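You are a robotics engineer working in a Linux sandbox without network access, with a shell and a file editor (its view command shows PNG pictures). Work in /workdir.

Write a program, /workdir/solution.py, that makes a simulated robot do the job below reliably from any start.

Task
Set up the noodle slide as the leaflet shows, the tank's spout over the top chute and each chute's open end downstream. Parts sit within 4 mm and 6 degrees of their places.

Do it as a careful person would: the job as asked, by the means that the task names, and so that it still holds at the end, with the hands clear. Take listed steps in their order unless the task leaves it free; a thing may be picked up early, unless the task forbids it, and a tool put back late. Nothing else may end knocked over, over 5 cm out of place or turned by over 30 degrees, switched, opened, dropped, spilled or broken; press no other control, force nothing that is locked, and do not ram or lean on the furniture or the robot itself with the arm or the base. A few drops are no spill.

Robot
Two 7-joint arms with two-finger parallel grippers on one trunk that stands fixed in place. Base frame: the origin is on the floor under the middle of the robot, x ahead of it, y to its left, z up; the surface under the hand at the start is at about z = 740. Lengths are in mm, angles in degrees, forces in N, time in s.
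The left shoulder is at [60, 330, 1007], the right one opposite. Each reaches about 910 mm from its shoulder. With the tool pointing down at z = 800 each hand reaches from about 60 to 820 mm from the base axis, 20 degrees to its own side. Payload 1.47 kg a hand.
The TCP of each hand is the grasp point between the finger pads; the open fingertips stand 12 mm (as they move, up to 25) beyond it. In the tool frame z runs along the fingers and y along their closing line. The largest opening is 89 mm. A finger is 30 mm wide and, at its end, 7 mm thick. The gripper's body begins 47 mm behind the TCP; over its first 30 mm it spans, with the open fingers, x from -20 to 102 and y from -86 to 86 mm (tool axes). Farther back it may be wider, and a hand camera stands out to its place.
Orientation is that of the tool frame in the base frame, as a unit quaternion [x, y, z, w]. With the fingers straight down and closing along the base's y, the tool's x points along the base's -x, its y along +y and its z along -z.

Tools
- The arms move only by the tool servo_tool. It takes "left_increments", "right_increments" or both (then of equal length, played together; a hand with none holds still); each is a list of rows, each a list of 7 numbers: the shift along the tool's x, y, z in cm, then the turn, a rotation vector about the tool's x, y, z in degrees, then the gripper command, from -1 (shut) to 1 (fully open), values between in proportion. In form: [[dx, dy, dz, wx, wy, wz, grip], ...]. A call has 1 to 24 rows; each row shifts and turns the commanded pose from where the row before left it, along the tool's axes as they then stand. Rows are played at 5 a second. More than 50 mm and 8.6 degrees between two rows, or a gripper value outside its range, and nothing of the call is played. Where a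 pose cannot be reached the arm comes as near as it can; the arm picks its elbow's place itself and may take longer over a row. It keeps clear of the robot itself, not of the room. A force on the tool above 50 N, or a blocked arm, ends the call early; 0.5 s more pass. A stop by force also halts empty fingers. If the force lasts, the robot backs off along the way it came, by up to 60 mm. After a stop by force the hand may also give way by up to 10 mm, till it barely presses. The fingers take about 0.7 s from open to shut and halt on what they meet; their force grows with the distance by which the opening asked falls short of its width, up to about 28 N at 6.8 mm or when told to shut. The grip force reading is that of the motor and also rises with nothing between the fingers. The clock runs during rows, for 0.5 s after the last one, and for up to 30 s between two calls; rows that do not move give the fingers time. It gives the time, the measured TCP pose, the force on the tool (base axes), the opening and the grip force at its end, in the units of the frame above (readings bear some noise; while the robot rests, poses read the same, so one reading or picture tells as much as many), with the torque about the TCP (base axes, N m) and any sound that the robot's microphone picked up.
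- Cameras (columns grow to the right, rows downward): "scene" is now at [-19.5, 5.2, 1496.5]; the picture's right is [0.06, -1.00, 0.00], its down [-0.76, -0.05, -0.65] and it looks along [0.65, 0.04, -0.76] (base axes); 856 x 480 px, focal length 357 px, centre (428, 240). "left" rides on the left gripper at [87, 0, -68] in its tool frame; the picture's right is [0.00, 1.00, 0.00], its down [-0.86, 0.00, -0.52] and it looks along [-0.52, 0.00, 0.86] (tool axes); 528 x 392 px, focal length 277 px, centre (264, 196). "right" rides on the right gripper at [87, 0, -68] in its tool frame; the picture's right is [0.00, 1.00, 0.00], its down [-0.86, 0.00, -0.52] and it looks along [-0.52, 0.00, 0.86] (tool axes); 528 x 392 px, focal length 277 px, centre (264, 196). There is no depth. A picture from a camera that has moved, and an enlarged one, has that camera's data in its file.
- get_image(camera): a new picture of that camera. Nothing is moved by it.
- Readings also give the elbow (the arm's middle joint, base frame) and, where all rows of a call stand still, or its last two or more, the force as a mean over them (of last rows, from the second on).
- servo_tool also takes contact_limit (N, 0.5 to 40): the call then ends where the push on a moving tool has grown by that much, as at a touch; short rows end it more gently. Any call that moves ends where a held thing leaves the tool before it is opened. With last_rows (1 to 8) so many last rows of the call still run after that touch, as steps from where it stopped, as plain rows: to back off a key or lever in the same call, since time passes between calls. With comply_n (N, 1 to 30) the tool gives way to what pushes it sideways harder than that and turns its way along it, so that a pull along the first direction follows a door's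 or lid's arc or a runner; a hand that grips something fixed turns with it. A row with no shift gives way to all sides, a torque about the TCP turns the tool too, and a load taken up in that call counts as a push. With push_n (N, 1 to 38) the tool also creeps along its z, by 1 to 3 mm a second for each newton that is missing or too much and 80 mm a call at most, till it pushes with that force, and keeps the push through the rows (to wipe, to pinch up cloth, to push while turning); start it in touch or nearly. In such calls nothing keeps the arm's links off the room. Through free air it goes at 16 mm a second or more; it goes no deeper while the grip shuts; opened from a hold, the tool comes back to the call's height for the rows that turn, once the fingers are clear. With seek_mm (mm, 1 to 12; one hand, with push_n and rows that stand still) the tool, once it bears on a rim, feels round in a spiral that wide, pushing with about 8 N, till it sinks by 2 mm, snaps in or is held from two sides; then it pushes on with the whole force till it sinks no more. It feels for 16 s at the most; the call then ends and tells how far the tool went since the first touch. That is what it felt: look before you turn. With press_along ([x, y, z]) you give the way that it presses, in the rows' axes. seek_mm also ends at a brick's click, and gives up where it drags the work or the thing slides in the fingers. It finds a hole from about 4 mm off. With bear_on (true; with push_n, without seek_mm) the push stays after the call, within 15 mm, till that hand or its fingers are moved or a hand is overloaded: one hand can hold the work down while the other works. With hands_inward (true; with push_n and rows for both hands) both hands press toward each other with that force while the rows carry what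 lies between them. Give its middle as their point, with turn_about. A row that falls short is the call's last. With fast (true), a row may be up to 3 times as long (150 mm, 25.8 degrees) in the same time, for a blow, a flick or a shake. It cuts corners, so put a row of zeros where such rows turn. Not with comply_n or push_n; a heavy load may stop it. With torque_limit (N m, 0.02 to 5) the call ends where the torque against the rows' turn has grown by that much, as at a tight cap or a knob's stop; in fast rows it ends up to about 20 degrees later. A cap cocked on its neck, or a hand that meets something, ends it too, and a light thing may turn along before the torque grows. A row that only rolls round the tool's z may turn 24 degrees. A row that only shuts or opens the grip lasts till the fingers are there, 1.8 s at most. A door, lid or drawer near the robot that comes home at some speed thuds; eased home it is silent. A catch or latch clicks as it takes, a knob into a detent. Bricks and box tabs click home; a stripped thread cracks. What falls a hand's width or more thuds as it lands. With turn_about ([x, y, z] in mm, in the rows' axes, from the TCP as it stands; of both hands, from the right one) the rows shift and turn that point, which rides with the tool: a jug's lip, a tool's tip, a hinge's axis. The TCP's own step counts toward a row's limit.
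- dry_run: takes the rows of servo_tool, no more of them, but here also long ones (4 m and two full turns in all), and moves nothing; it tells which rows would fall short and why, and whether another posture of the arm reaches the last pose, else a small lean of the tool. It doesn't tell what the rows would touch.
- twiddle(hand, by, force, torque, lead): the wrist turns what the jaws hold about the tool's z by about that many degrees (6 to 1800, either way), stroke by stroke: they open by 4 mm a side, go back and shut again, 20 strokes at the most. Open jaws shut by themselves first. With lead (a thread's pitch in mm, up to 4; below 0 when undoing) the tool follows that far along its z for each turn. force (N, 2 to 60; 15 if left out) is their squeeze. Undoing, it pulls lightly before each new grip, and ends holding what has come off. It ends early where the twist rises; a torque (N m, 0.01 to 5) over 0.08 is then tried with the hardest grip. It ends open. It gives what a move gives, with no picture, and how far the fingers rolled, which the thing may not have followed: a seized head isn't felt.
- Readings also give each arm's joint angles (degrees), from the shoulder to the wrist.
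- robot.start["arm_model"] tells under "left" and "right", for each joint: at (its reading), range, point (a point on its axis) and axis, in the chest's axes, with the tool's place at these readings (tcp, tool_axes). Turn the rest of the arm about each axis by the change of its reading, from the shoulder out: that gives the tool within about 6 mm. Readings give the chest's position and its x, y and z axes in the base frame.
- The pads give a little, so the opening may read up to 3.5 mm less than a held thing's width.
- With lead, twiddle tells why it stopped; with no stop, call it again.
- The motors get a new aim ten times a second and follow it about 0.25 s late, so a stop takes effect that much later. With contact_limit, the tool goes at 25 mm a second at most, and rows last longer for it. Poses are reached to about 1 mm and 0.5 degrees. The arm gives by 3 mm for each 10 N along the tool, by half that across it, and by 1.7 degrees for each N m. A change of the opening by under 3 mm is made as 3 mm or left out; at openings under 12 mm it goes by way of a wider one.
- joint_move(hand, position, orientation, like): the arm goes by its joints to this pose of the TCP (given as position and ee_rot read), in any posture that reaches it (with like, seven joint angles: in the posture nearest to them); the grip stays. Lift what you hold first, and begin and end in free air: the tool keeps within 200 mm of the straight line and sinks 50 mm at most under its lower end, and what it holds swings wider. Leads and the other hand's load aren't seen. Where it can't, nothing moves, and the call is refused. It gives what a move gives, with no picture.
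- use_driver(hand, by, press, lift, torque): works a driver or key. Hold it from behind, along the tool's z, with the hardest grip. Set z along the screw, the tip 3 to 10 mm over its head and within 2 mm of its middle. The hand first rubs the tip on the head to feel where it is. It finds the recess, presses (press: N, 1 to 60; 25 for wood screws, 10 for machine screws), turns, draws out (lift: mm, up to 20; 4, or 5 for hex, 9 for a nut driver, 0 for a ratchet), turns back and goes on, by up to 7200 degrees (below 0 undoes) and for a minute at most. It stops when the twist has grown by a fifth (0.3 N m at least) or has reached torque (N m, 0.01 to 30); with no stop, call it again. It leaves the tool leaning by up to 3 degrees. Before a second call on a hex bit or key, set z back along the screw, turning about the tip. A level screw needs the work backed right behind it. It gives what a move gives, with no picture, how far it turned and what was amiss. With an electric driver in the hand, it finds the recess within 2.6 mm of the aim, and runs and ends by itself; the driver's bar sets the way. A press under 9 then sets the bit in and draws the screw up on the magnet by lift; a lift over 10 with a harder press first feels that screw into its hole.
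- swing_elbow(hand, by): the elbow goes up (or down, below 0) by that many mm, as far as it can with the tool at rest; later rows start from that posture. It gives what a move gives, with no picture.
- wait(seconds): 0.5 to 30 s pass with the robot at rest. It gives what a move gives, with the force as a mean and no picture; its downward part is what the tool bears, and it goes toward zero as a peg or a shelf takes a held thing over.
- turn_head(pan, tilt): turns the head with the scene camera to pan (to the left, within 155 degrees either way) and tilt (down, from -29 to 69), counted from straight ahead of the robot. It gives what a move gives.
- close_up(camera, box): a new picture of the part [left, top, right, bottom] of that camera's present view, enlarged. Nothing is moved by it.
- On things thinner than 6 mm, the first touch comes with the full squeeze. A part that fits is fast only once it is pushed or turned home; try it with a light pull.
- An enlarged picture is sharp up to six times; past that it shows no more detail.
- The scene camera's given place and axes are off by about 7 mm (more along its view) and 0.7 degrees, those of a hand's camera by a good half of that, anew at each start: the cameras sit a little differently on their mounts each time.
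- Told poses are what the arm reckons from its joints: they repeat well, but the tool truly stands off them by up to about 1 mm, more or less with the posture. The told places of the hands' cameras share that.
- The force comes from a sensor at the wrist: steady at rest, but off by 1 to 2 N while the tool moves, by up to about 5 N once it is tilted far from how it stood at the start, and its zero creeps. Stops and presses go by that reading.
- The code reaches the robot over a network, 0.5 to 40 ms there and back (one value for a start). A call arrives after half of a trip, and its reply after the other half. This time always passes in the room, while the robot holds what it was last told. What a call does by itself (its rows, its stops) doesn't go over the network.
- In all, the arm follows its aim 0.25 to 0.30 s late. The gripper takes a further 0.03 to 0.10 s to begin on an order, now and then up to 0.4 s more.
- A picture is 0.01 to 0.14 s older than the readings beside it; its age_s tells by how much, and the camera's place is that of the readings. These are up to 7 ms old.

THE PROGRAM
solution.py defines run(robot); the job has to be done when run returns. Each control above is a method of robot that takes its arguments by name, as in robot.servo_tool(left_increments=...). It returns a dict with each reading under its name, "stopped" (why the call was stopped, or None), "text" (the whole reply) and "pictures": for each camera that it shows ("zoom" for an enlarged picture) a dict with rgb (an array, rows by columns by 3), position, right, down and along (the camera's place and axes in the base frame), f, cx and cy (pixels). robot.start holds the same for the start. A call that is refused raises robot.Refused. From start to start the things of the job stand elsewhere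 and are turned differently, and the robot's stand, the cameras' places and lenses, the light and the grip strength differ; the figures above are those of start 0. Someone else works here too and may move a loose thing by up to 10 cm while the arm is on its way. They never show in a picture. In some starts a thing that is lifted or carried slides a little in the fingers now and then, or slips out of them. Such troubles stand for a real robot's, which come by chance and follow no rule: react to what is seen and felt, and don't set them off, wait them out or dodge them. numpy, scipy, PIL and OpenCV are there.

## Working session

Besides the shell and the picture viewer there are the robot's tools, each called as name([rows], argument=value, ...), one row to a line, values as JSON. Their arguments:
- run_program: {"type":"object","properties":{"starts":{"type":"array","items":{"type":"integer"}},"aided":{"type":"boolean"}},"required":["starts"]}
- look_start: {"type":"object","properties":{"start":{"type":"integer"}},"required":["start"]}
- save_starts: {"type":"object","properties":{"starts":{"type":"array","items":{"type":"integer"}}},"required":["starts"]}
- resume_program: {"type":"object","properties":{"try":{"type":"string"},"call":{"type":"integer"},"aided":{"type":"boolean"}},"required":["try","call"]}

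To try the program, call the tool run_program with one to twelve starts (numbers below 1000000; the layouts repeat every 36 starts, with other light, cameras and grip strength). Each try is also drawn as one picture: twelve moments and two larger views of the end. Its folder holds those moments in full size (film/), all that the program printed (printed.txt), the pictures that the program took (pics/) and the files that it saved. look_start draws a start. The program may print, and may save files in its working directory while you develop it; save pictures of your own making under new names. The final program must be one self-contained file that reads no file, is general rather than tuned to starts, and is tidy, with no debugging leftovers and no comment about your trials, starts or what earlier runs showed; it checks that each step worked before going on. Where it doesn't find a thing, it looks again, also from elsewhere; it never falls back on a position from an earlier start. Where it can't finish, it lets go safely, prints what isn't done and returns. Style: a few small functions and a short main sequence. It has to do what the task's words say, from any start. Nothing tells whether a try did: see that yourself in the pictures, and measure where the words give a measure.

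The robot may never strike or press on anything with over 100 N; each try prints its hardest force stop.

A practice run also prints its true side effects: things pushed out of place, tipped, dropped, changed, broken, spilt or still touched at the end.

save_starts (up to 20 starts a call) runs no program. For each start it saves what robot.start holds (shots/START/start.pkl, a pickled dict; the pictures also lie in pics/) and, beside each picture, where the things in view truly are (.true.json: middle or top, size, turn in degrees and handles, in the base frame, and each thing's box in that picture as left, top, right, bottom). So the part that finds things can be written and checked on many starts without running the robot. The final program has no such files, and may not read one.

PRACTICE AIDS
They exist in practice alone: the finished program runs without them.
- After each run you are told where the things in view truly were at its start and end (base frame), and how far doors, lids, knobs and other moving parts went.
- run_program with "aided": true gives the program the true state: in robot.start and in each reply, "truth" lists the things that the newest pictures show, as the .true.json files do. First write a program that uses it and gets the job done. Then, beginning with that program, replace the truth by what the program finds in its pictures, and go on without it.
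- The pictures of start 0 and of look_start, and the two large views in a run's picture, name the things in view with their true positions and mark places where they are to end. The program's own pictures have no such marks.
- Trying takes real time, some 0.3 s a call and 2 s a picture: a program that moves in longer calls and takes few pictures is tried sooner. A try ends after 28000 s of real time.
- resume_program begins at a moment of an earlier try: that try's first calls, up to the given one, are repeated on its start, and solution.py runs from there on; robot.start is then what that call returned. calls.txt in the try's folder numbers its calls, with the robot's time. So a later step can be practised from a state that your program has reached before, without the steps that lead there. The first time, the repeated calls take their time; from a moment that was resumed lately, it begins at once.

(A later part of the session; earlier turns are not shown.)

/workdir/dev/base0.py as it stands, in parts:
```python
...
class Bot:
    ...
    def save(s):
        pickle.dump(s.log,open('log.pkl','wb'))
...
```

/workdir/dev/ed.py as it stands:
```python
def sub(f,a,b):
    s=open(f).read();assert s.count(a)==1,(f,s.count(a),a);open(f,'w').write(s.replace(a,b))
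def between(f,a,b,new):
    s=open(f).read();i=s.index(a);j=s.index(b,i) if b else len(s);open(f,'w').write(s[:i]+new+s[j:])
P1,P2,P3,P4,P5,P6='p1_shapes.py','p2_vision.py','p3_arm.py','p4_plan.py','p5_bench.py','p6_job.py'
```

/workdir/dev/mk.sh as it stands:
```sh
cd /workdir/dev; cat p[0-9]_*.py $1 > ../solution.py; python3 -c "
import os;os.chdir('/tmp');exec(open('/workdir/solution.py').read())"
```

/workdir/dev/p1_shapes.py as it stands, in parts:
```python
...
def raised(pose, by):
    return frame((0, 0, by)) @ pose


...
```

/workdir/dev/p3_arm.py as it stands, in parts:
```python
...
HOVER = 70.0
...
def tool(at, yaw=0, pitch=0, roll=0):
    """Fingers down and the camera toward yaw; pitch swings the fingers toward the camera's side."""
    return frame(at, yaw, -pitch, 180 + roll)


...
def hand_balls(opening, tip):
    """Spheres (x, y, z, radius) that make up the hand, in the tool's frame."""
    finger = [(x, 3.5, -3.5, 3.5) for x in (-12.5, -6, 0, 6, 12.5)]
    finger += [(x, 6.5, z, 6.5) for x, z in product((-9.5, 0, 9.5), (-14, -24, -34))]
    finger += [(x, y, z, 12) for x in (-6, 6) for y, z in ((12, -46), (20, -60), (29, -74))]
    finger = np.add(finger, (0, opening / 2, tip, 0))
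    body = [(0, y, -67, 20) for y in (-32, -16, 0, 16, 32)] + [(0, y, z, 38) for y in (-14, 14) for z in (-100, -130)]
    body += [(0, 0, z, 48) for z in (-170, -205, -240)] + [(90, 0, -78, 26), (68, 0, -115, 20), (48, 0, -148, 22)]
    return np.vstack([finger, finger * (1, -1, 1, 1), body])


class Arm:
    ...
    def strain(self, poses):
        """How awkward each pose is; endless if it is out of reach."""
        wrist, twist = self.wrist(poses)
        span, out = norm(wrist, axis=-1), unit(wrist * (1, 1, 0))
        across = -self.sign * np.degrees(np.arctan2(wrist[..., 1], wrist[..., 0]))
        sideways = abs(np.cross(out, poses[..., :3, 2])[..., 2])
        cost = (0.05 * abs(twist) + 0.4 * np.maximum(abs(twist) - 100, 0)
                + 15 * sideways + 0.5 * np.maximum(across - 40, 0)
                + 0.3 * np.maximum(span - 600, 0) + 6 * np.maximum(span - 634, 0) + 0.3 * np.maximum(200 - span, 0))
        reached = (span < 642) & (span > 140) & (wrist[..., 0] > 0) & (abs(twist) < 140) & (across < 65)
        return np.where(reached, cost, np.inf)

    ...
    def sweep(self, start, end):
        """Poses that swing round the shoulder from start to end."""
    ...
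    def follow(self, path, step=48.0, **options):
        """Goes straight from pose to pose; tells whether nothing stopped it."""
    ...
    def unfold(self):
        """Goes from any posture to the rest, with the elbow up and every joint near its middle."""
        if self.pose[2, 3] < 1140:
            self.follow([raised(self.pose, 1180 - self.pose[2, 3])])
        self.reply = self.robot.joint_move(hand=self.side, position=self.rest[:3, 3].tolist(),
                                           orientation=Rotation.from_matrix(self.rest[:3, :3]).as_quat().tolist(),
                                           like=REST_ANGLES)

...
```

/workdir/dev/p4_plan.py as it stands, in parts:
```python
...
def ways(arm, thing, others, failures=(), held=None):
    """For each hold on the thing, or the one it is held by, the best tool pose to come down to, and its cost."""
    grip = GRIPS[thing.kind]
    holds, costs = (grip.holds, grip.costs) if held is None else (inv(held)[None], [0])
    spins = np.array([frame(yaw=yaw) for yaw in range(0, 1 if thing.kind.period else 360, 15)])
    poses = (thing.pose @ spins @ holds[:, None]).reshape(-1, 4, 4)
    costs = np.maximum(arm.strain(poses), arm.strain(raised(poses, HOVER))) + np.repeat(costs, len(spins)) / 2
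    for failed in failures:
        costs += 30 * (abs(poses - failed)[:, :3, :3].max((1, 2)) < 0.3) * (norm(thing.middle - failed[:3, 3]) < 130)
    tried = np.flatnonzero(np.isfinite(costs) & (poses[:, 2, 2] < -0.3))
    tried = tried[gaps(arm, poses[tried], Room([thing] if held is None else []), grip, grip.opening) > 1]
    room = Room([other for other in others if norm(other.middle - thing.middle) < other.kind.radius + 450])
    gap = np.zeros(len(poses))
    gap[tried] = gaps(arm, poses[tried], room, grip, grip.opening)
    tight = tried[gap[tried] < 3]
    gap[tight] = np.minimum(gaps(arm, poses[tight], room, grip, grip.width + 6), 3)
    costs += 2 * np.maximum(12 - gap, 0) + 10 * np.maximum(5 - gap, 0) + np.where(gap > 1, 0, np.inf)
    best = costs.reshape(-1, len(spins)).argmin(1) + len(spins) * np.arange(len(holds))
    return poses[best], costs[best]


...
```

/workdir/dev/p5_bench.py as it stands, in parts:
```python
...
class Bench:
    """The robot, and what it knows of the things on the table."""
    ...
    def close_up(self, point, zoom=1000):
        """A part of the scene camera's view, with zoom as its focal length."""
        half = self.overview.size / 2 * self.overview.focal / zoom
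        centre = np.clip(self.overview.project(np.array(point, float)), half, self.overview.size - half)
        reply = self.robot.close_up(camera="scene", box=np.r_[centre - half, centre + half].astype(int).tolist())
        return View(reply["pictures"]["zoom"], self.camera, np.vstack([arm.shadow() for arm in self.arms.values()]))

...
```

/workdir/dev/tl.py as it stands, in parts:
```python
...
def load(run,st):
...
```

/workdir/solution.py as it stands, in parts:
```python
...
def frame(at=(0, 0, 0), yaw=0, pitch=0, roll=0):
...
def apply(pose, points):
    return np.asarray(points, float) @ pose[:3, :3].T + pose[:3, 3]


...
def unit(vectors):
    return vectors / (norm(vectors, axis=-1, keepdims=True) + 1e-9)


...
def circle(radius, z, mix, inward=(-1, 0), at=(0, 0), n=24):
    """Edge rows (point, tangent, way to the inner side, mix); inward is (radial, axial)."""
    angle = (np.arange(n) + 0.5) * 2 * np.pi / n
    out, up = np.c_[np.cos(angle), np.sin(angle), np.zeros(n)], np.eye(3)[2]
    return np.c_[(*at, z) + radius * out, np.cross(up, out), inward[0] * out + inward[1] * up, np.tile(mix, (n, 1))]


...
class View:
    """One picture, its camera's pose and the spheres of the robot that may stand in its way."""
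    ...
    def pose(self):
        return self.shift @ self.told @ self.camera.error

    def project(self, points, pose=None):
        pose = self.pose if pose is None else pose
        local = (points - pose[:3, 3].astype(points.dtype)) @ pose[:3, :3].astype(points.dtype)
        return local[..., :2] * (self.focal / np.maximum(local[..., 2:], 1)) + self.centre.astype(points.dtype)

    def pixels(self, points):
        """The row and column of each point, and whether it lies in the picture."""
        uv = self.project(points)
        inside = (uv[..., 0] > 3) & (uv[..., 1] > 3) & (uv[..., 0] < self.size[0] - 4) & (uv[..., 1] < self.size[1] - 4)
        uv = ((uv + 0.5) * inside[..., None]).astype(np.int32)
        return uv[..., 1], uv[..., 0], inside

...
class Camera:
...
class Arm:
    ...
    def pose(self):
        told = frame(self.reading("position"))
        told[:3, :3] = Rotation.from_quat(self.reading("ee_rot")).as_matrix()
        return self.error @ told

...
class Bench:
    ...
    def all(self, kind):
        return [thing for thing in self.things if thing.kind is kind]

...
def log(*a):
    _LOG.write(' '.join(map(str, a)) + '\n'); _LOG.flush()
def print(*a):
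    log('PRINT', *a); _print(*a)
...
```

View /workdir/pics/m.png

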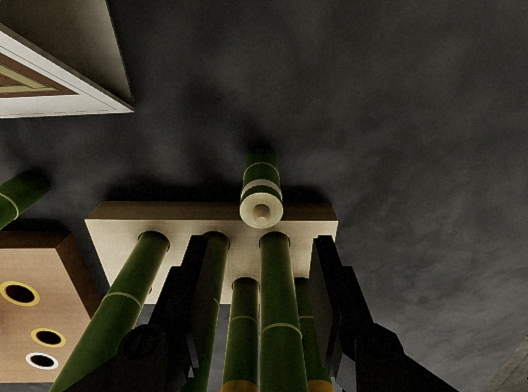

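```bash
cd /workdir/dev; cat > t43.py <<'E'
import pickle,sys
exec(open('/workdir/solution.py').read().split('# ---- development')[0])
from PIL import Image
out=[]
for run in ['019_start24','019_start76','019_start79','019_start73']:
    L=pickle.load(open(f'/workdir/runs/{run}/log.pkl','rb'));S=pickle.load(open(f'/workdir/runs/{run}/states.pkl','rb'))
    cam=Camera('scene',None,*S[0][2]['scene']);last=None;cands=[]
    for i,(n,k,r) in enumerate(L):
        if 'left_position' in r:last=r
        if n=='close_up':
            v=View(r['pictures']['zoom'],cam)
            for s in('left','right'):
                P=frame(last[s+'_position']);P[:3,:3]=Rotation.from_quat(last[s+'_ee_rot']).as_matrix()
                pts=apply(P,[(-70,0,-170),(70,0,-170),(-70,0,0)])
                if v.pixels(pts)[2].all():
                    side=abs(unit(P[:3,3]-v.pose[:3,3])@P[:3,1]);cands.append((side,i,s,P,v,last[s+'_gripper_width']))
    cands.sort(key=lambda c:-c[0])
    for side,i,s,P,v,w in cands[:1]:
        im=(255*(v.rgb.clip(0,255)/255)**.7).astype(np.uint8).copy()
        c=v.project(apply(P,[(0,0,-80)]))[0];K=2.0;M=np.array([[K,0,350-K*c[0]],[0,K,350-K*c[1]]]);im=cv2.warpAffine(im,M,(700,700),flags=cv2.INTER_CUBIC)
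        for z in (-47,-70,-100,-130,-160):
            for x in (-20,-40,-60):
                p=M@np.r_[v.project(apply(P,[(x,0,z)]))[0],1];cv2.circle(im,tuple(p.astype(int).tolist()),3,(255,0,255),-1)
        print(run,i,s,side);out.append(im)
    del L
Image.fromarray(np.vstack([np.hstack(out[:2]),np.hstack(out[2:4])])).save('/workdir/pics/m.png')
E
python3 t43.py
```

```text
Traceback (most recent call last):
  File "/workdir/dev/t43.py", line 26, in <module>
    Image.fromarray(np.vstack([np.hstack(out[:2]),np.hstack(out[2:4])])).save('/workdir/pics/m.png')
                               ~~~~~~~~~^^^^^^^^^
ValueError: need at least one array to concatenate
```

View /workdir/pics/m.png

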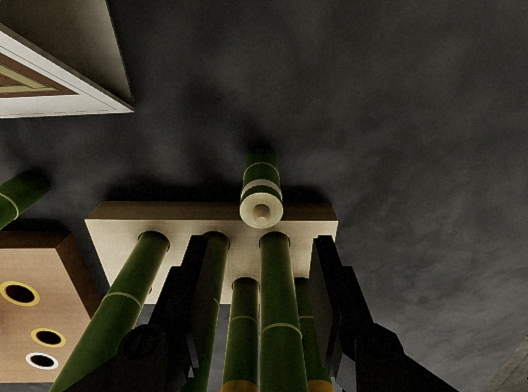

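```bash
cd /workdir/dev; cat > handshot.py <<'E'


def run(robot):
    from PIL import Image
    bench = Bench(robot)
    for arm in bench.arms.values(): arm.unfold()
    robot.turn_head(pan=0, tilt=40)
    bench.overview = View(robot.get_image(camera="scene")["pictures"]["scene"], bench.camera)
    arm = bench.arms["right"]; out = []
    for pose in (tool((470, -30, 1040), 90, 0, 0), frame((430, -30, 1060), 0, 35) @ tool((0, 0, 0), 90), tool((470, -30, 1040), 0, 0, 0)):
        arm.follow(arm.sweep(arm.pose, pose)); arm.reply = robot.wait(seconds=0.5); P = arm.pose
        v = bench.close_up(apply(P, (0, 0, -110)), 900)
        im = (255 * (v.rgb.clip(0, 255) / 255) ** .8).astype(np.uint8).copy()
        im = cv2.resize(im, None, fx=2, fy=2)
        for z in (0, -47, -70, -100, -130, -160, -200):
            for x in (-20, -40, -60):
                cv2.circle(im, tuple((2 * v.project(apply(P, [(x, 0, z)]))[0]).astype(int).tolist()), 3, (255, 0, 255), -1)
        out.append(im[:, 500:1200]); print(P.round(2)[:3], v.pose[:3, 3])
    Image.fromarray(np.hstack(out)).save("hand.png")
E
sh mk.sh handshot.py
```

```text
(no output)
```

run_program(starts=[0], aided=true)

```text
start 0: the program ran to its end; ended at 25 s after 15 calls; force stops 0; side effects: none; picture: runs/020_start0/film.png
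truly, at the start (base frame, mm): noodle slide board middle [580.0, 82.0, 754.0], turned -82.0 degrees; short bamboo post middle [706.0, -416.0, 784.0], turned 63.0 degrees; short bamboo post middle [751.0, -139.0, 784.0], turned 142.0 degrees; medium bamboo post middle [635.0, -306.0, 812.0], turned -95.0 degrees; medium bamboo post middle [631.0, -356.0, 812.0], turned -95.0 degrees; long bamboo post middle [693.0, -236.0, 834.0], turned -95.0 degrees; long bamboo post middle [689.0, -286.0, 834.0], turned -95.0 degrees; longest bamboo post middle [685.0, -336.0, 855.0], turned -95.0 degrees; long bamboo chute middle [778.0, 443.0, 766.0], turned -77.0 degrees; short bamboo chute middle [536.0, 504.0, 765.0], turned -94.0 degrees; long bamboo chute middle [447.0, 436.0, 766.0], turned 88.0 degrees; catch pail middle [539.0, -235.0, 762.0], turned -89.0 degrees; woven strainer middle [528.0, -423.0, 760.0], turned 7.0 degrees; dipping cup middle [437.0, -181.0, 765.0], turned 80.0 degrees; dipping cup middle [425.0, -284.0, 765.0], turned 149.0 degrees; bamboo water tank middle [643.0, 546.0, 775.0], turned 40.0 degrees
truly, at the end (base frame, mm): noodle slide board middle [580.0, 82.0, 754.0], turned -82.0 degrees; short bamboo post middle [706.0, -416.0, 784.0], turned 63.0 degrees; short bamboo post middle [751.0, -139.0, 784.0], turned 142.0 degrees; medium bamboo post middle [635.0, -306.0, 812.0], turned -95.0 degrees; medium bamboo post middle [631.0, -356.0, 812.0], turned -95.0 degrees; long bamboo post middle [693.0, -236.0, 834.0], turned -95.0 degrees; long bamboo post middle [689.0, -286.0, 834.0], turned -95.0 degrees; longest bamboo post middle [685.0, -336.0, 855.0], turned -95.0 degrees; long bamboo chute middle [778.0, 443.0, 766.0], turned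 -77.0 degrees; short bamboo chute middle [536.0, 504.0, 765.0], turned -94.0 degrees; long bamboo chute middle [447.0, 436.0, 766.0], turned 88.0 degrees; catch pail middle [539.0, -235.0, 762.0], turned -89.0 degrees; woven strainer middle [528.0, -423.0, 760.0], turned 7.0 degrees; dipping cup middle [437.0, -181.0, 765.0], turned 80.0 degrees; dipping cup middle [425.0, -284.0, 765.0], turned 149.0 degrees; bamboo water tank middle [643.0, 546.0, 775.0], turned 40.0 degrees
[[ 1.0000e-02  1.0000e+00 -0.0000e+00  4.7170e+02]
 [ 1.0000e+00 -1.0000e-02 -1.0000e-02 -3.0200e+01]
 [-1.0000e-02  0.0000e+00 -1.0000e+00  1.0376e+03]] [ -10.6    0.  1511.2]
[[-0.0000e+00  8.2000e-01 -5.7000e-01  4.3030e+02]
 [ 1.0000e+00  0.0000e+00  0.0000e+00 -3.0300e+01]
 [ 0.0000e+00 -5.7000e-01 -8.2000e-01  1.0595e+03]] [ -10.6    0.  1511.2]
[[ 1.0000e+00  0.0000e+00  0.0000e+00  4.6980e+02]
 [ 0.0000e+00 -1.0000e+00  0.0000e+00 -3.0100e+01]
 [ 0.0000e+00  0.0000e+00 -1.0000e+00  1.0399e+03]] [ -10.6    0.  1511.2]
```

View /workdir/runs/020_start0/hand.png

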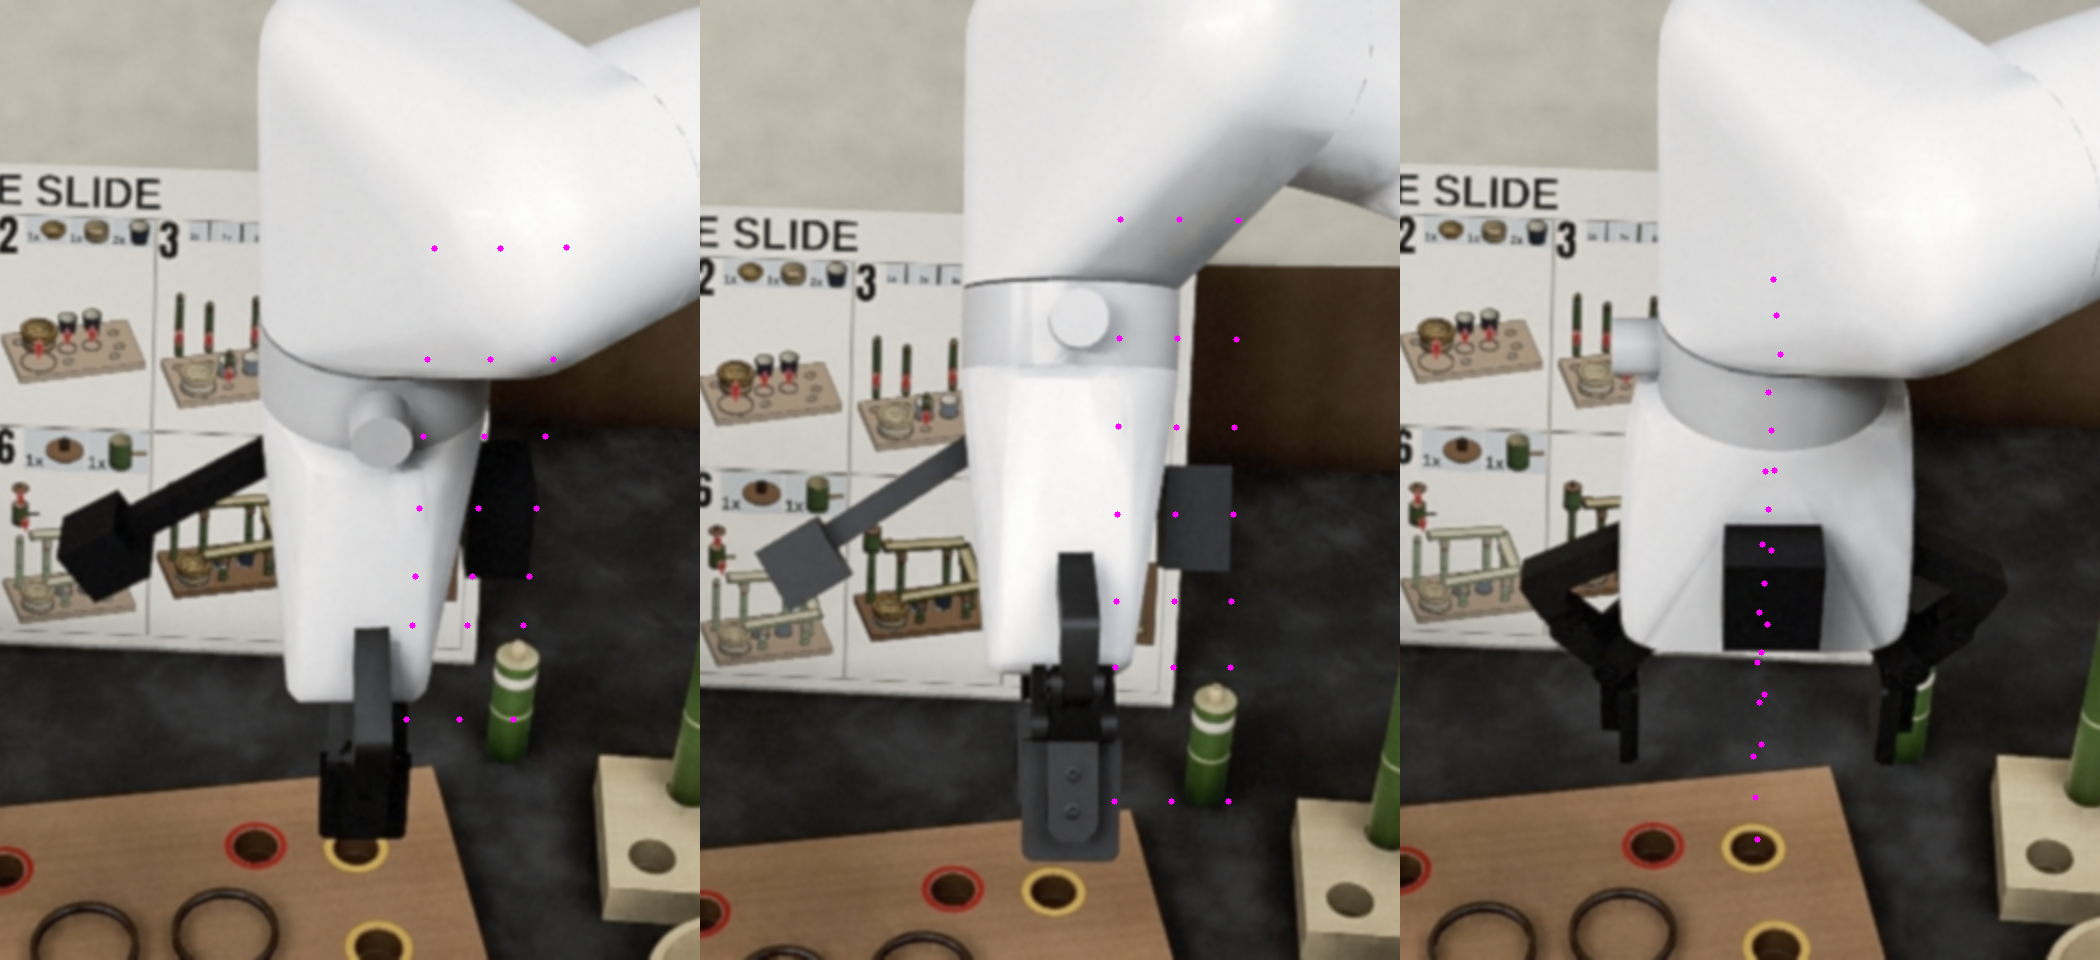

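```bash
cd /workdir/dev; sh mk.sh; cat t33.py | head -50; (OMP_NUM_THREADS=1 python3 t33.py 0 > /tmp/b0 & OMP_NUM_THREADS=1 python3 t33.py 1 > /tmp/b1; wait); cat /tmp/b0 /tmp/b1 | cut -c1-200
```

```text
"planner through the whole job on the known layouts, or on mixtures of them"
from t9 import *
import os
def layouts():
    out={}
    for r in sorted(os.listdir('/workdir/runs')):
        p=f'/workdir/runs/{r}/states.pkl'
        if r>='011' and os.path.exists(p):
            S=pickle.load(open(p,'rb'))
            if S and len(S[0][1])>=19:out[int(r.split('start')[1])%36]=S[0][1]
    return out
S0=pickle.load(open('/workdir/shots/0/start.pkl','rb'))
def play(things):
    B=Bench(FakeRobot(S0));B.things=things;B.ground=[t.pose[:2,3] for t in things];s='';worst=0
    for i in range(26):
        step=next_step(B)
        if not step:break
        try:m=choose(B,step)
        except Trouble as e:s+=' FAIL '+str(e);worst=999;break
        o=opening_at(m.arm,m.take,m.thing,B.others(m.thing));h=inv(m.thing.pose)@m.take
        s+=' '+('R:' if not m.sink else '')+''.join(w[0]+w[-1] for w in m.thing.kind.name.split())
        if m.cost>45 or o<GRIPS[m.thing.kind].opening:s+='(%d p%d%s)'%(m.cost,m.arm.polar(m.take)[4],' o%d'%o if o<GRIPS[m.thing.kind].opening else '')
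        if m.thing.kind in CHUTES and abs(h[0,3])>25:s+='[x%d]'%h[0,3]
        m.thing.pose=m.goal;worst=max(worst,m.cost)
    else:s+=' LOOP'
    return s,worst
def gap(a,b):
    flat=lambda t:cv2.convexHull(np.float32(apply(t.pose,t.kind.skin)[:,:2]))
    A,B=flat(a),flat(b)
    d=lambda P,Q:min(-cv2.pointPolygonTest(Q,p.tolist(),True) for i in range(len(P)) for p in np.linspace(P[i-1,0],P[i,0],8))
    return min(d(A,B),d(B,A))
if __name__=='__main__':
    L=layouts()
    for n in sorted(L)[int(sys.argv[1])::2]:
        T=[Thing(KINDS[k],p) for k,p in L[n]];t0=time.time()
        loose=[t for t in T if not (t.kind in POSTS.values() and t.pose[2,3]>743)]
        g=sorted((gap(a,b),a.kind.name,b.kind.name) for i,a in enumerate(loose) for b in loose[:i] if norm(a.middle-b.middle)<400)[:2]
        b=T[0].pose[:2,3].round()
        print(n,b,play(T)[0],'| %.0fs'%(time.time()-t0),['%.0f %s/%s'%x for x in g],flush=True)
0 [579.  82.]  pl sr cp cp stpt mmpt mmpt lgpt lgpt stpt R:ltpt ltpt lgce stce lgce tk R:ld(49 p0) ld | 15s ['16 short post/rack', '28 pail/rack']
2 [578.  47.]  pl sr cp cp stpt stpt mmpt mmpt lgpt lgpt ltpt(59 p24) lgce stce lgce tk R:ld(74 p0) ld | 12s ['19 long chute/board', '35 lid/short post']
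4 [531.  93.]  pl sr cp cp stpt ltpt mmpt mmpt lgpt lgpt stpt lgce stce lgce tk ld(65 p24) | 16s ['27 pail/rack', '32 strainer/rack']
6 [521.  40.]  pl sr cp cp stpt ltpt mmpt mmpt lgpt lgpt stpt lgce stce lgce tk R:ld(49 p0) ld | 14s ['17 long chute/board', '24 long chute/long chute']
8 [463.  30.]  pl sr cp cp stpt ltpt mmpt mmpt lgpt lgpt stpt lgce stce lgce tk ld | 15s ['15 short post/rack', '27 rack/board']
10 [432. 237.]  pl sr cp cp stpt stpt ltpt mmpt mmpt lgpt lgpt lgce stce(41 p0 o61) lgce tk ld | 14s ['23 short chute/long chute', '24 pail/rack']
12 [564.  60.]  pl sr cp cp stpt stpt ltpt mmpt mmpt lgpt lgpt lgce stce R:lgce(58 p0) lgce tk ld | 14s ['18 tank/long chute', '24 tank/board']
14 [530.  59.]  pl sr cp cp stpt ltpt mmpt mmpt lgpt lgpt stpt lgce stce lgce tk R:ld(48 p0) ld | 14s ['17 long chute/board', '37 lid/strainer']
16 [479.  81.]  pl sr cp cp stpt stpt ltpt mmpt mmpt lgpt lgpt lgce(55 p0 o50) stce lgce tk ld | 15s ['18 long chute/long chute', '21 rack/board']
18 [595. 153.]  pl sr cp cp ltpt lgpt mmpt mmpt lgpt stpt(51 p24) R:stpt stpt lgce stce lgce tk ld | 14s ['21 rack/board', '23 long chute/long chute']
21 [591.  80.]  pl sr cp cp stpt mmpt mmpt stpt lgpt lgpt R:ltpt ltpt lgce stce lgce tk R:ld(79 p0) ld(49 p0) | 15s ['33 rack/board', '33 pail/board']
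1 [558.  10.]  pl sr cp cp stpt ltpt mmpt mmpt lgpt lgpt stpt(45 p24) lgce stce lgce R:tk(51 p24) tk ld(62 p11) | 16s ['21 long chute/board', '24 long chute/long chute']
3 [530. 125.]  pl sr cp cp stpt stpt mmpt mmpt lgpt lgpt R:ltpt ltpt lgce stce lgce tk R:ld(45 p0) ld | 16s ['25 leaflet/board', '26 pail/rack']
5 [560. 146.]  pl sr cp cp stpt mmpt mmpt lgpt stpt lgpt R:ltpt ltpt lgce stce lgce tk ld(49 p0) | 15s ['17 rack/board', '18 short chute/long chute']
7 [510. 144.]  pl sr cp cp stpt ltpt lgpt stpt mmpt lgpt mmpt lgce stce lgce tk ld | 12s ['18 long chute/long chute', '26 long chute/board']
9 [665. 134.]  pl sr cp cp mmpt mmpt lgpt(46 p24) stpt R:ltpt ltpt R:lgpt lgpt stpt(48 p24) lgce stce lgce tk ld(56 p24) | 15s ['29 pail/rack', '34 tank/short chute']
11 [593.  -6.]  pl sr cp cp stpt ltpt mmpt mmpt stpt lgpt lgpt lgce stce lgce tk ld(73 p37) | 11s ['21 strainer/rack', '23 long chute/long chute']
13 [520.  41.]  pl sr cp cp stpt ltpt mmpt mmpt lgpt lgpt stpt lgce stce lgce tk R:ld(49 p0) ld | 14s ['28 strainer/pail', '28 cup/board']
15 [566.  64.]  pl sr cp cp stpt mmpt mmpt lgpt lgpt stpt(45 p24) ltpt(61 p24) lgce stce lgce tk R:ld(53 p0) ld | 13s ['28 long chute/board', '34 long chute/long chute']
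17 [614. 160.]  pl sr cp cp stpt mmpt mmpt lgpt lgpt stpt(45 p24) R:ltpt ltpt lgce stce lgce tk R:ld(85 p0) ld(54 p11) | 11s ['24 short post/board', '25 rack/board']
19 [582. 176.]  pl sr cp cp stpt mmpt mmpt lgpt lgpt R:ltpt ltpt R:stpt(85 p37) stpt lgce stce lgce tk ld(64 p11) | 15s ['21 rack/leaflet', '24 long chute/long chute']
24 [519.  91.]  pl sr cp cp stpt mmpt mmpt lgpt stpt ltpt lgpt lgce(40 p0 o58) stce lgce tk R:ld(46 p0) ld | 16s ['19 long chute/long chute', '29 cup/board']
```

```bash
cd /workdir/dev; python3 - <<'E'
from ed import *
sub(P3,'''    body += [(0, 0, z, 48) for z in (-170, -205, -240)] + [(90, 0, -78, 26), (68, 0, -115, 20), (48, 0, -148, 22)]
''','''    body += [(0, 0, z, 48) for z in (-170, -205, -240)] + [(-43, y, z, 18) for y in (-6, 6) for z in (-93, -106)]
    body += [(90, 0, -78, 26), (68, 0, -115, 20), (48, 0, -148, 22)]
''')
sub(P3,"+ 0.3 * np.maximum(span - 600, 0) + 6 * np.maximum(span - 634, 0)","+ 0.3 * np.maximum(span - 600, 0) + 9 * np.maximum(span - 634, 0)")
sub(P4,'''    holds, costs = (grip.holds, grip.costs) if held is None else (inv(held)[None], [0])
''','''    holds, costs, lift = (grip.holds, grip.costs, HOVER) if held is None else (inv(held)[None], [0], HOVER / 2)
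''')
sub(P4,"arm.strain(raised(poses, HOVER))","arm.strain(raised(poses, lift))")
E
sh mk.sh; (OMP_NUM_THREADS=1 python3 t33.py 0 > /tmp/c0 & OMP_NUM_THREADS=1 python3 t33.py 1 > /tmp/c1; wait); cat /tmp/c0 /tmp/c1 | cut -d'|' -f1
```

```text
0 [579.  82.]  pl sr cp cp stpt mmpt mmpt lgpt lgpt stpt R:ltpt ltpt lgce stce lgce tk R:ld(49 p0) ld 
2 [578.  47.]  pl sr cp cp stpt stpt mmpt mmpt lgpt lgpt R:ltpt(50 p24) ltpt lgce stce lgce tk R:ld(82 p0) ld(51 p0) 
4 [531.  93.]  pl sr cp cp stpt ltpt mmpt mmpt lgpt lgpt stpt lgce stce lgce tk ld(65 p24) 
6 [521.  40.]  pl sr cp cp stpt ltpt mmpt mmpt lgpt lgpt stpt lgce stce lgce tk R:ld(49 p0) ld 
8 [463.  30.]  pl sr cp cp stpt ltpt mmpt mmpt lgpt lgpt stpt lgce stce lgce tk ld 
10 [432. 237.]  pl sr cp cp stpt stpt ltpt mmpt mmpt lgpt lgpt lgce stce(41 p0 o61) lgce tk ld 
12 [564.  60.]  pl sr cp cp stpt stpt ltpt mmpt mmpt lgpt lgpt lgce stce R:lgce(58 p0) lgce tk ld 
14 [530.  59.]  pl sr cp cp stpt ltpt mmpt mmpt lgpt lgpt stpt lgce stce lgce tk R:ld(48 p0) ld 
16 [479.  81.]  pl sr cp cp stpt ltpt mmpt mmpt lgpt lgpt stpt lgce(55 p0 o50) stce lgce tk ld 
18 [595. 153.]  pl sr cp cp ltpt lgpt mmpt mmpt lgpt stpt(51 p24) R:stpt stpt lgce stce lgce tk ld 
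21 [591.  80.]  pl sr cp cp stpt mmpt mmpt stpt lgpt lgpt R:ltpt ltpt lgce stce lgce tk ld(84 p37) 
1 [558.  10.]  pl sr cp cp stpt ltpt mmpt mmpt lgpt lgpt stpt(45 p24) lgce stce lgce R:tk(51 p24) tk ld(62 p11) 
3 [530. 125.]  pl sr cp cp stpt stpt mmpt mmpt lgpt lgpt R:ltpt ltpt lgce stce lgce tk R:ld(45 p0) ld 
5 [560. 146.]  pl sr cp cp stpt mmpt mmpt lgpt stpt lgpt R:ltpt ltpt lgce stce lgce tk ld(55 p0) 
7 [510. 144.]  pl sr cp cp stpt ltpt lgpt stpt mmpt lgpt mmpt lgce stce lgce tk ld 
9 [665. 134.]  pl sr cp cp mmpt mmpt lgpt(56 p25) stpt R:ltpt ltpt R:lgpt lgpt stpt(48 p24) lgce stce lgce tk ld(56 p24) 
11 [593.  -6.]  pl sr cp cp stpt ltpt mmpt mmpt stpt lgpt lgpt lgce stce lgce tk ld(73 p37) 
13 [520.  41.]  pl sr cp cp stpt ltpt mmpt mmpt lgpt lgpt stpt lgce stce lgce tk R:ld(49 p0) ld 
15 [566.  64.]  pl sr cp cp stpt mmpt mmpt lgpt lgpt stpt(45 p24) R:ltpt ltpt lgce stce lgce tk R:ld(53 p0) ld 
17 [614. 160.]  pl sr cp cp stpt mmpt mmpt lgpt lgpt stpt(45 p24) R:ltpt ltpt lgce stce lgce tk R:ld(85 p0) ld(54 p11) 
19 [582. 176.]  pl sr cp cp stpt mmpt mmpt lgpt lgpt R:ltpt ltpt R:stpt(85 p37) stpt lgce stce lgce tk ld(64 p11) 
24 [519.  91.]  pl sr cp cp stpt mmpt mmpt lgpt ltpt lgpt stpt lgce(40 p0 o58) stce lgce tk R:ld(46 p0) ld 
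```

```bash
cd /workdir/dev; sh mk.sh; cp ../solution.py clean_v21.py; awk 'length>120' ../solution.py | wc -l; tail -12 ../solution.py
```

```text
0


def run(robot):
    bench = Bench(robot)
    try:
        bench.get_ready()
        build(bench)
    except (Trouble, robot.Refused) as trouble:
        print(trouble)
    bench.park()
    undone = [place.kind.name for place in PLACES if not bench.occupant(place)]
    print("Not in place: " + ", ".join(undone) if undone else "The noodle slide is set up.")
```

run_program(starts=[25,26,27,28,29], aided=false)

```text
start 25: the program ran to its end; ended at 845 s after 664 calls; force stops 0; side effects: none; picture: runs/021_start25/film.png
truly, at the start (base frame, mm): noodle slide board middle [533.0, 127.0, 754.0], turned -91.0 degrees; short bamboo post middle [692.0, 119.0, 784.0], turned 106.0 degrees; short bamboo post middle [828.0, -144.0, 784.0], turned 86.0 degrees; medium bamboo post middle [604.0, -242.0, 812.0], turned -94.0 degrees; medium bamboo post middle [600.0, -292.0, 812.0], turned -94.0 degrees; long bamboo post middle [661.0, -171.0, 834.0], turned -94.0 degrees; long bamboo post middle [658.0, -221.0, 834.0], turned -94.0 degrees; longest bamboo post middle [654.0, -271.0, 855.0], turned -94.0 degrees; long bamboo chute middle [530.0, 383.0, 766.0], turned 0.0 degrees; short bamboo chute middle [420.0, 639.0, 765.0], turned 26.0 degrees; long bamboo chute middle [478.0, 464.0, 766.0], turned 172.0 degrees; catch pail middle [484.0, -138.0, 762.0], turned -99.0 degrees; woven strainer middle [483.0, -305.0, 760.0], turned -86.0 degrees; dipping cup middle [374.0, 55.0, 765.0], turned -86.0 degrees; dipping cup middle [374.0, -166.0, 765.0], turned 109.0 degrees; bamboo water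 tank middle [691.0, 540.0, 775.0], turned -171.0 degrees
truly, at the end (base frame, mm): noodle slide board middle [533.0, 127.0, 754.0], turned -91.0 degrees; short bamboo post middle [470.0, 18.0, 790.0], turned 121.0 degrees; short bamboo post middle [471.0, 158.0, 790.0], turned 145.0 degrees; medium bamboo post middle [514.0, -7.0, 812.0], turned -110.0 degrees; medium bamboo post middle [584.0, -8.0, 812.0], turned -140.0 degrees; long bamboo post middle [594.0, 47.0, 834.0], turned -125.0 degrees; long bamboo post middle [596.0, 186.0, 834.0], turned 26.0 degrees; longest bamboo post middle [596.0, 276.0, 855.0], turned 10.0 degrees; long bamboo chute middle [595.0, 116.0, 938.0], turned -91.0 degrees; short bamboo chute middle [550.0, -8.0, 894.0], turned 179.0 degrees; long bamboo chute middle [471.0, 88.0, 850.0], turned 89.0 degrees; catch pail middle [487.0, 245.0, 786.0], turned -54.0 degrees; woven strainer middle [488.0, 245.0, 803.0], turned -42.0 degrees; dipping cup middle [535.0, 145.0, 789.0], turned -71.0 degrees; dipping cup middle [535.0, 72.0, 789.0], turned 137.0 degrees; bamboo water tank middle [596.0, 259.0, 989.0], turned -91.0 degrees
the medium post is not where it was
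The noodle slide is set up.

start 26: the program ran to its end; ended at 1020 s after 813 calls; force stops 0; side effects: none; picture: runs/021_start26/film.png
truly, at the start (base frame, mm): noodle slide board middle [574.0, 175.0, 754.0], turned -87.0 degrees; short bamboo post middle [732.0, 77.0, 784.0], turned -47.0 degrees; short bamboo post middle [773.0, -44.0, 784.0], turned -180.0 degrees; medium bamboo post middle [659.0, -210.0, 812.0], turned -94.0 degrees; medium bamboo post middle [656.0, -260.0, 812.0], turned -94.0 degrees; long bamboo post middle [716.0, -138.0, 834.0], turned -94.0 degrees; long bamboo post middle [712.0, -188.0, 834.0], turned -94.0 degrees; longest bamboo post middle [709.0, -238.0, 855.0], turned -94.0 degrees; long bamboo chute middle [531.0, 444.0, 766.0], turned -12.0 degrees; short bamboo chute middle [483.0, 680.0, 765.0], turned -58.0 degrees; long bamboo chute middle [808.0, 550.0, 766.0], turned 94.0 degrees; catch pail middle [509.0, -96.0, 762.0], turned -93.0 degrees; woven strainer middle [532.0, -236.0, 760.0], turned -73.0 degrees; dipping cup middle [409.0, -141.0, 765.0], turned 98.0 degrees; dipping cup middle [403.0, 14.0, 765.0], turned 174.0 degrees; bamboo water tank middle [617.0, 696.0, 775.0], turned -180.0 degrees
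truly, at the end (base frame, mm): noodle slide board middle [574.0, 175.0, 754.0], turned -87.0 degrees; short bamboo post middle [517.0, 61.0, 790.0], turned -60.0 degrees; short bamboo post middle [511.0, 201.0, 790.0], turned -147.0 degrees; medium bamboo post middle [563.0, 38.0, 812.0], turned -76.0 degrees; medium bamboo post middle [633.0, 43.0, 812.0], turned -136.0 degrees; long bamboo post middle [640.0, 98.0, 834.0], turned -118.0 degrees; long bamboo post middle [634.0, 237.0, 834.0], turned -42.0 degrees; longest bamboo post middle [629.0, 327.0, 855.0], turned -31.0 degrees; long bamboo chute middle [514.0, 132.0, 850.0], turned 92.0 degrees; short bamboo chute middle [598.0, 40.0, 894.0], turned -177.0 degrees; long bamboo chute middle [638.0, 167.0, 938.0], turned -87.0 degrees; catch pail middle [522.0, 291.0, 786.0], turned -45.0 degrees; woven strainer middle [522.0, 292.0, 803.0], turned -41.0 degrees; dipping cup middle [580.0, 120.0, 789.0], turned 131.0 degrees; dipping cup middle [577.0, 193.0, 789.0], turned -153.0 degrees; bamboo water tank middle [630.0, 310.0, 989.0], turned -88.0 degrees
the long chute does not go into its seat
The noodle slide is set up.

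start 27: the program ran to its end; ended at 837 s after 644 calls; force stops 0; side effects: none; picture: runs/021_start27/film.png
truly, at the start (base frame, mm): noodle slide board middle [525.0, 197.0, 754.0], turned 101.0 degrees; short bamboo post middle [740.0, 248.0, 784.0], turned 127.0 degrees; short bamboo post middle [713.0, 181.0, 784.0], turned -154.0 degrees; medium bamboo post middle [667.0, -162.0, 812.0], turned -116.0 degrees; medium bamboo post middle [645.0, -207.0, 812.0], turned -116.0 degrees; long bamboo post middle [747.0, -117.0, 834.0], turned -116.0 degrees; long bamboo post middle [725.0, -162.0, 834.0], turned -116.0 degrees; longest bamboo post middle [703.0, -207.0, 855.0], turned -116.0 degrees; long bamboo chute middle [612.0, 451.0, 766.0], turned 178.0 degrees; short bamboo chute middle [472.0, 712.0, 765.0], turned -124.0 degrees; long bamboo chute middle [550.0, 525.0, 766.0], turned 177.0 degrees; catch pail middle [533.0, -92.0, 762.0], turned -91.0 degrees; woven strainer middle [535.0, -224.0, 760.0], turned -90.0 degrees; dipping cup middle [438.0, -71.0, 765.0], turned -90.0 degrees; dipping cup middle [403.0, -178.0, 765.0], turned 21.0 degrees; bamboo water tank middle [716.0, 629.0, 775.0], turned -115.0 degrees
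truly, at the end (base frame, mm): noodle slide board middle [525.0, 197.0, 754.0], turned 101.0 degrees; short bamboo post middle [592.0, 179.0, 790.0], turned 77.0 degrees; short bamboo post middle [565.0, 317.0, 790.0], turned -143.0 degrees; medium bamboo post middle [515.0, 332.0, 812.0], turned -75.0 degrees; medium bamboo post middle [447.0, 320.0, 812.0], turned -104.0 degrees; long bamboo post middle [449.0, 264.0, 834.0], turned -74.0 degrees; long bamboo post middle [476.0, 127.0, 834.0], turned -105.0 degrees; longest bamboo post middle [493.0, 38.0, 855.0], turned -90.0 degrees; long bamboo chute middle [462.0, 196.0, 938.0], turned 100.0 degrees; short bamboo chute middle [481.0, 326.0, 894.0], turned 11.0 degrees; long bamboo chute middle [579.0, 248.0, 850.0], turned -79.0 degrees; catch pail middle [595.0, 91.0, 786.0], turned -80.0 degrees; woven strainer middle [596.0, 91.0, 803.0], turned -48.0 degrees; dipping cup middle [527.0, 179.0, 789.0], turned -64.0 degrees; dipping cup middle [513.0, 251.0, 789.0], turned 31.0 degrees; bamboo water tank middle [489.0, 56.0, 989.0], turned 102.0 degrees
The noodle slide is set up.

start 28: the program ran to its end; ended at 887 s after 675 calls; force stops 0; side effects: none; picture: runs/021_start28/film.png
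truly, at the start (base frame, mm): noodle slide board middle [531.0, 111.0, 754.0], turned 90.0 degrees; short bamboo post middle [467.0, -416.0, 784.0], turned -17.0 degrees; medium bamboo post middle [540.0, -311.0, 812.0], turned -88.0 degrees; medium bamboo post middle [542.0, -361.0, 812.0], turned -88.0 degrees; long bamboo post middle [589.0, -234.0, 834.0], turned -88.0 degrees; long bamboo post middle [591.0, -284.0, 834.0], turned -88.0 degrees; longest bamboo post middle [593.0, -334.0, 855.0], turned -88.0 degrees; long bamboo chute middle [561.0, 350.0, 766.0], turned -179.0 degrees; short bamboo chute middle [365.0, 581.0, 765.0], turned 30.0 degrees; long bamboo chute middle [642.0, 427.0, 766.0], turned 179.0 degrees; catch pail middle [415.0, -164.0, 762.0], turned -99.0 degrees; woven strainer middle [438.0, -324.0, 760.0], turned -89.0 degrees; dipping cup middle [308.0, -164.0, 765.0], turned 10.0 degrees; dipping cup middle [298.0, -252.0, 765.0], turned -92.0 degrees; bamboo water tank middle [382.0, 448.0, 775.0], turned 168.0 degrees; tank lid middle [316.0, -368.0, 754.0], turned -110.0 degrees
truly, at the end (base frame, mm): noodle slide board middle [531.0, 111.0, 754.0], turned 90.0 degrees; short bamboo post middle [592.0, 82.0, 790.0], turned -169.0 degrees; short bamboo post middle [593.0, 221.0, 790.0], turned 38.0 degrees; medium bamboo post middle [547.0, 246.0, 812.0], turned -43.0 degrees; medium bamboo post middle [477.0, 246.0, 812.0], turned 32.0 degrees; long bamboo post middle [469.0, 51.0, 834.0], turned -103.0 degrees; long bamboo post middle [468.0, 190.0, 834.0], turned -28.0 degrees; longest bamboo post middle [469.0, -39.0, 855.0], turned -57.0 degrees; long bamboo chute middle [592.0, 151.0, 850.0], turned -90.0 degrees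; short bamboo chute middle [513.0, 245.0, 894.0], turned 0.0 degrees; long bamboo chute middle [469.0, 120.0, 938.0], turned 90.0 degrees; catch pail middle [579.0, -6.0, 786.0], turned -99.0 degrees; woven strainer middle [580.0, -6.0, 803.0], turned -61.0 degrees; dipping cup middle [529.0, 93.0, 789.0], turned 55.0 degrees; dipping cup middle [528.0, 167.0, 789.0], turned -167.0 degrees; bamboo water tank middle [469.0, -22.0, 989.0], turned 91.0 degrees
no short post is to be found
the short chute is not where it was
The noodle slide is set up.

start 29: the program ran to its end; ended at 783 s after 637 calls; force stops 0; side effects: none; picture: runs/021_start29/film.png
truly, at the start (base frame, mm): noodle slide board middle [577.0, 54.0, 754.0], turned 94.0 degrees; short bamboo post middle [520.0, -492.0, 784.0], turned 73.0 degrees; short bamboo post middle [434.0, -499.0, 784.0], turned 26.0 degrees; medium bamboo post middle [638.0, -327.0, 812.0], turned -90.0 degrees; medium bamboo post middle [637.0, -377.0, 812.0], turned -90.0 degrees; long bamboo post middle [690.0, -252.0, 834.0], turned -90.0 degrees; long bamboo post middle [690.0, -302.0, 834.0], turned -90.0 degrees; longest bamboo post middle [689.0, -352.0, 855.0], turned -90.0 degrees; long bamboo chute middle [383.0, 139.0, 766.0], turned -102.0 degrees; short bamboo chute middle [412.0, 500.0, 765.0], turned 99.0 degrees; long bamboo chute middle [535.0, 349.0, 766.0], turned -174.0 degrees; catch pail middle [529.0, -248.0, 762.0], turned -87.0 degrees; woven strainer middle [494.0, -385.0, 760.0], turned -92.0 degrees; dipping cup middle [384.0, -106.0, 765.0], turned 179.0 degrees; dipping cup middle [365.0, -257.0, 765.0], turned -103.0 degrees; bamboo water tank middle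 [634.0, 487.0, 775.0], turned 19.0 degrees
truly, at the end (base frame, mm): noodle slide board middle [577.0, 54.0, 754.0], turned 94.0 degrees; short bamboo post middle [631.0, 168.0, 790.0], turned 137.0 degrees; short bamboo post middle [641.0, 29.0, 790.0], turned 105.0 degrees; medium bamboo post middle [584.0, 190.0, 812.0], turned -42.0 degrees; medium bamboo post middle [514.0, 185.0, 812.0], turned 33.0 degrees; long bamboo post middle [519.0, -10.0, 834.0], turned -114.0 degrees; long bamboo post middle [510.0, 129.0, 834.0], turned -42.0 degrees; longest bamboo post middle [525.0, -100.0, 855.0], turned -72.0 degrees; long bamboo chute middle [636.0, 98.0, 850.0], turned -86.0 degrees; short bamboo chute middle [549.0, 188.0, 894.0], turned 4.0 degrees; long bamboo chute middle [515.0, 60.0, 938.0], turned 94.0 degrees; catch pail middle [634.0, -59.0, 786.0], turned -68.0 degrees; woven strainer middle [634.0, -59.0, 803.0], turned -57.0 degrees; dipping cup middle [572.0, 111.0, 789.0], turned -151.0 degrees; dipping cup middle [576.0, 36.0, 789.0], turned -39.0 degrees; bamboo water tank middle [524.0, -82.0, 989.0], turned 94.0 degrees
the long chute slipped out
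The noodle slide is set up.
```

```bash
cd /workdir/runs/021_start26; ls film | tr '\n' ' '; python3 - <<'E'
import glob,json
import numpy as np
fs=sorted(glob.glob('pics/*left.json')+glob.glob('pics/*right.json'),key=lambda f:int(f[5:].split('_')[0]))
for f in fs:
    n=int(f[5:].split('_')[0])
    if n>640:
        j=json.load(open(f));print(f[5:-5],np.round(j['position']).astype(int),end='; ')
E
```

```text
00_0s.png 01_29s.png 02_58s.png 03_130s.png 04_184s.png 05_258s.png 06_325s.png 07_446s.png 08_616s.png 09_802s.png 10_890s.png 11_1020s.png 641_left [ 651  120 1075]; 648_left [ 653  120 1075]; 654_left [ 652  119 1075]; 660_left [ 651  119 1075]; 665_left [ 651  120 1076]; 674_left [ 649  119 1075]; 683_left [ 653  118 1076]; 692_left [ 652  120 1075]; 705_left [738 249 900]; 712_left [740 246 894]; 719_left [742 248 895]; 726_left [736 246 891]; 732_left [739 252 893]; 742_left [738 253 954]; 758_left [745 287 924]; 761_left [743 285 854]; 765_left [744 285 886]; 771_left [ 642   85 1050]; 778_left [ 642   84 1042]; 785_left [ 642   83 1096]; 792_left [678 622 939]; 795_left [677 620 867]; 799_left [677 620 899]; 805_left [ 701  373 1104]; 812_left [ 700  379 1098]; 822_left [ 699  380 1148]; 829_left [ 448 -361  917]; 833_left [ 448 -360  847]; 837_left [ 448 -360  880]; 843_left [ 722  332 1140]; 850_left [ 716  331 1137]; 856_left [ 716  332 1190]; 
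```

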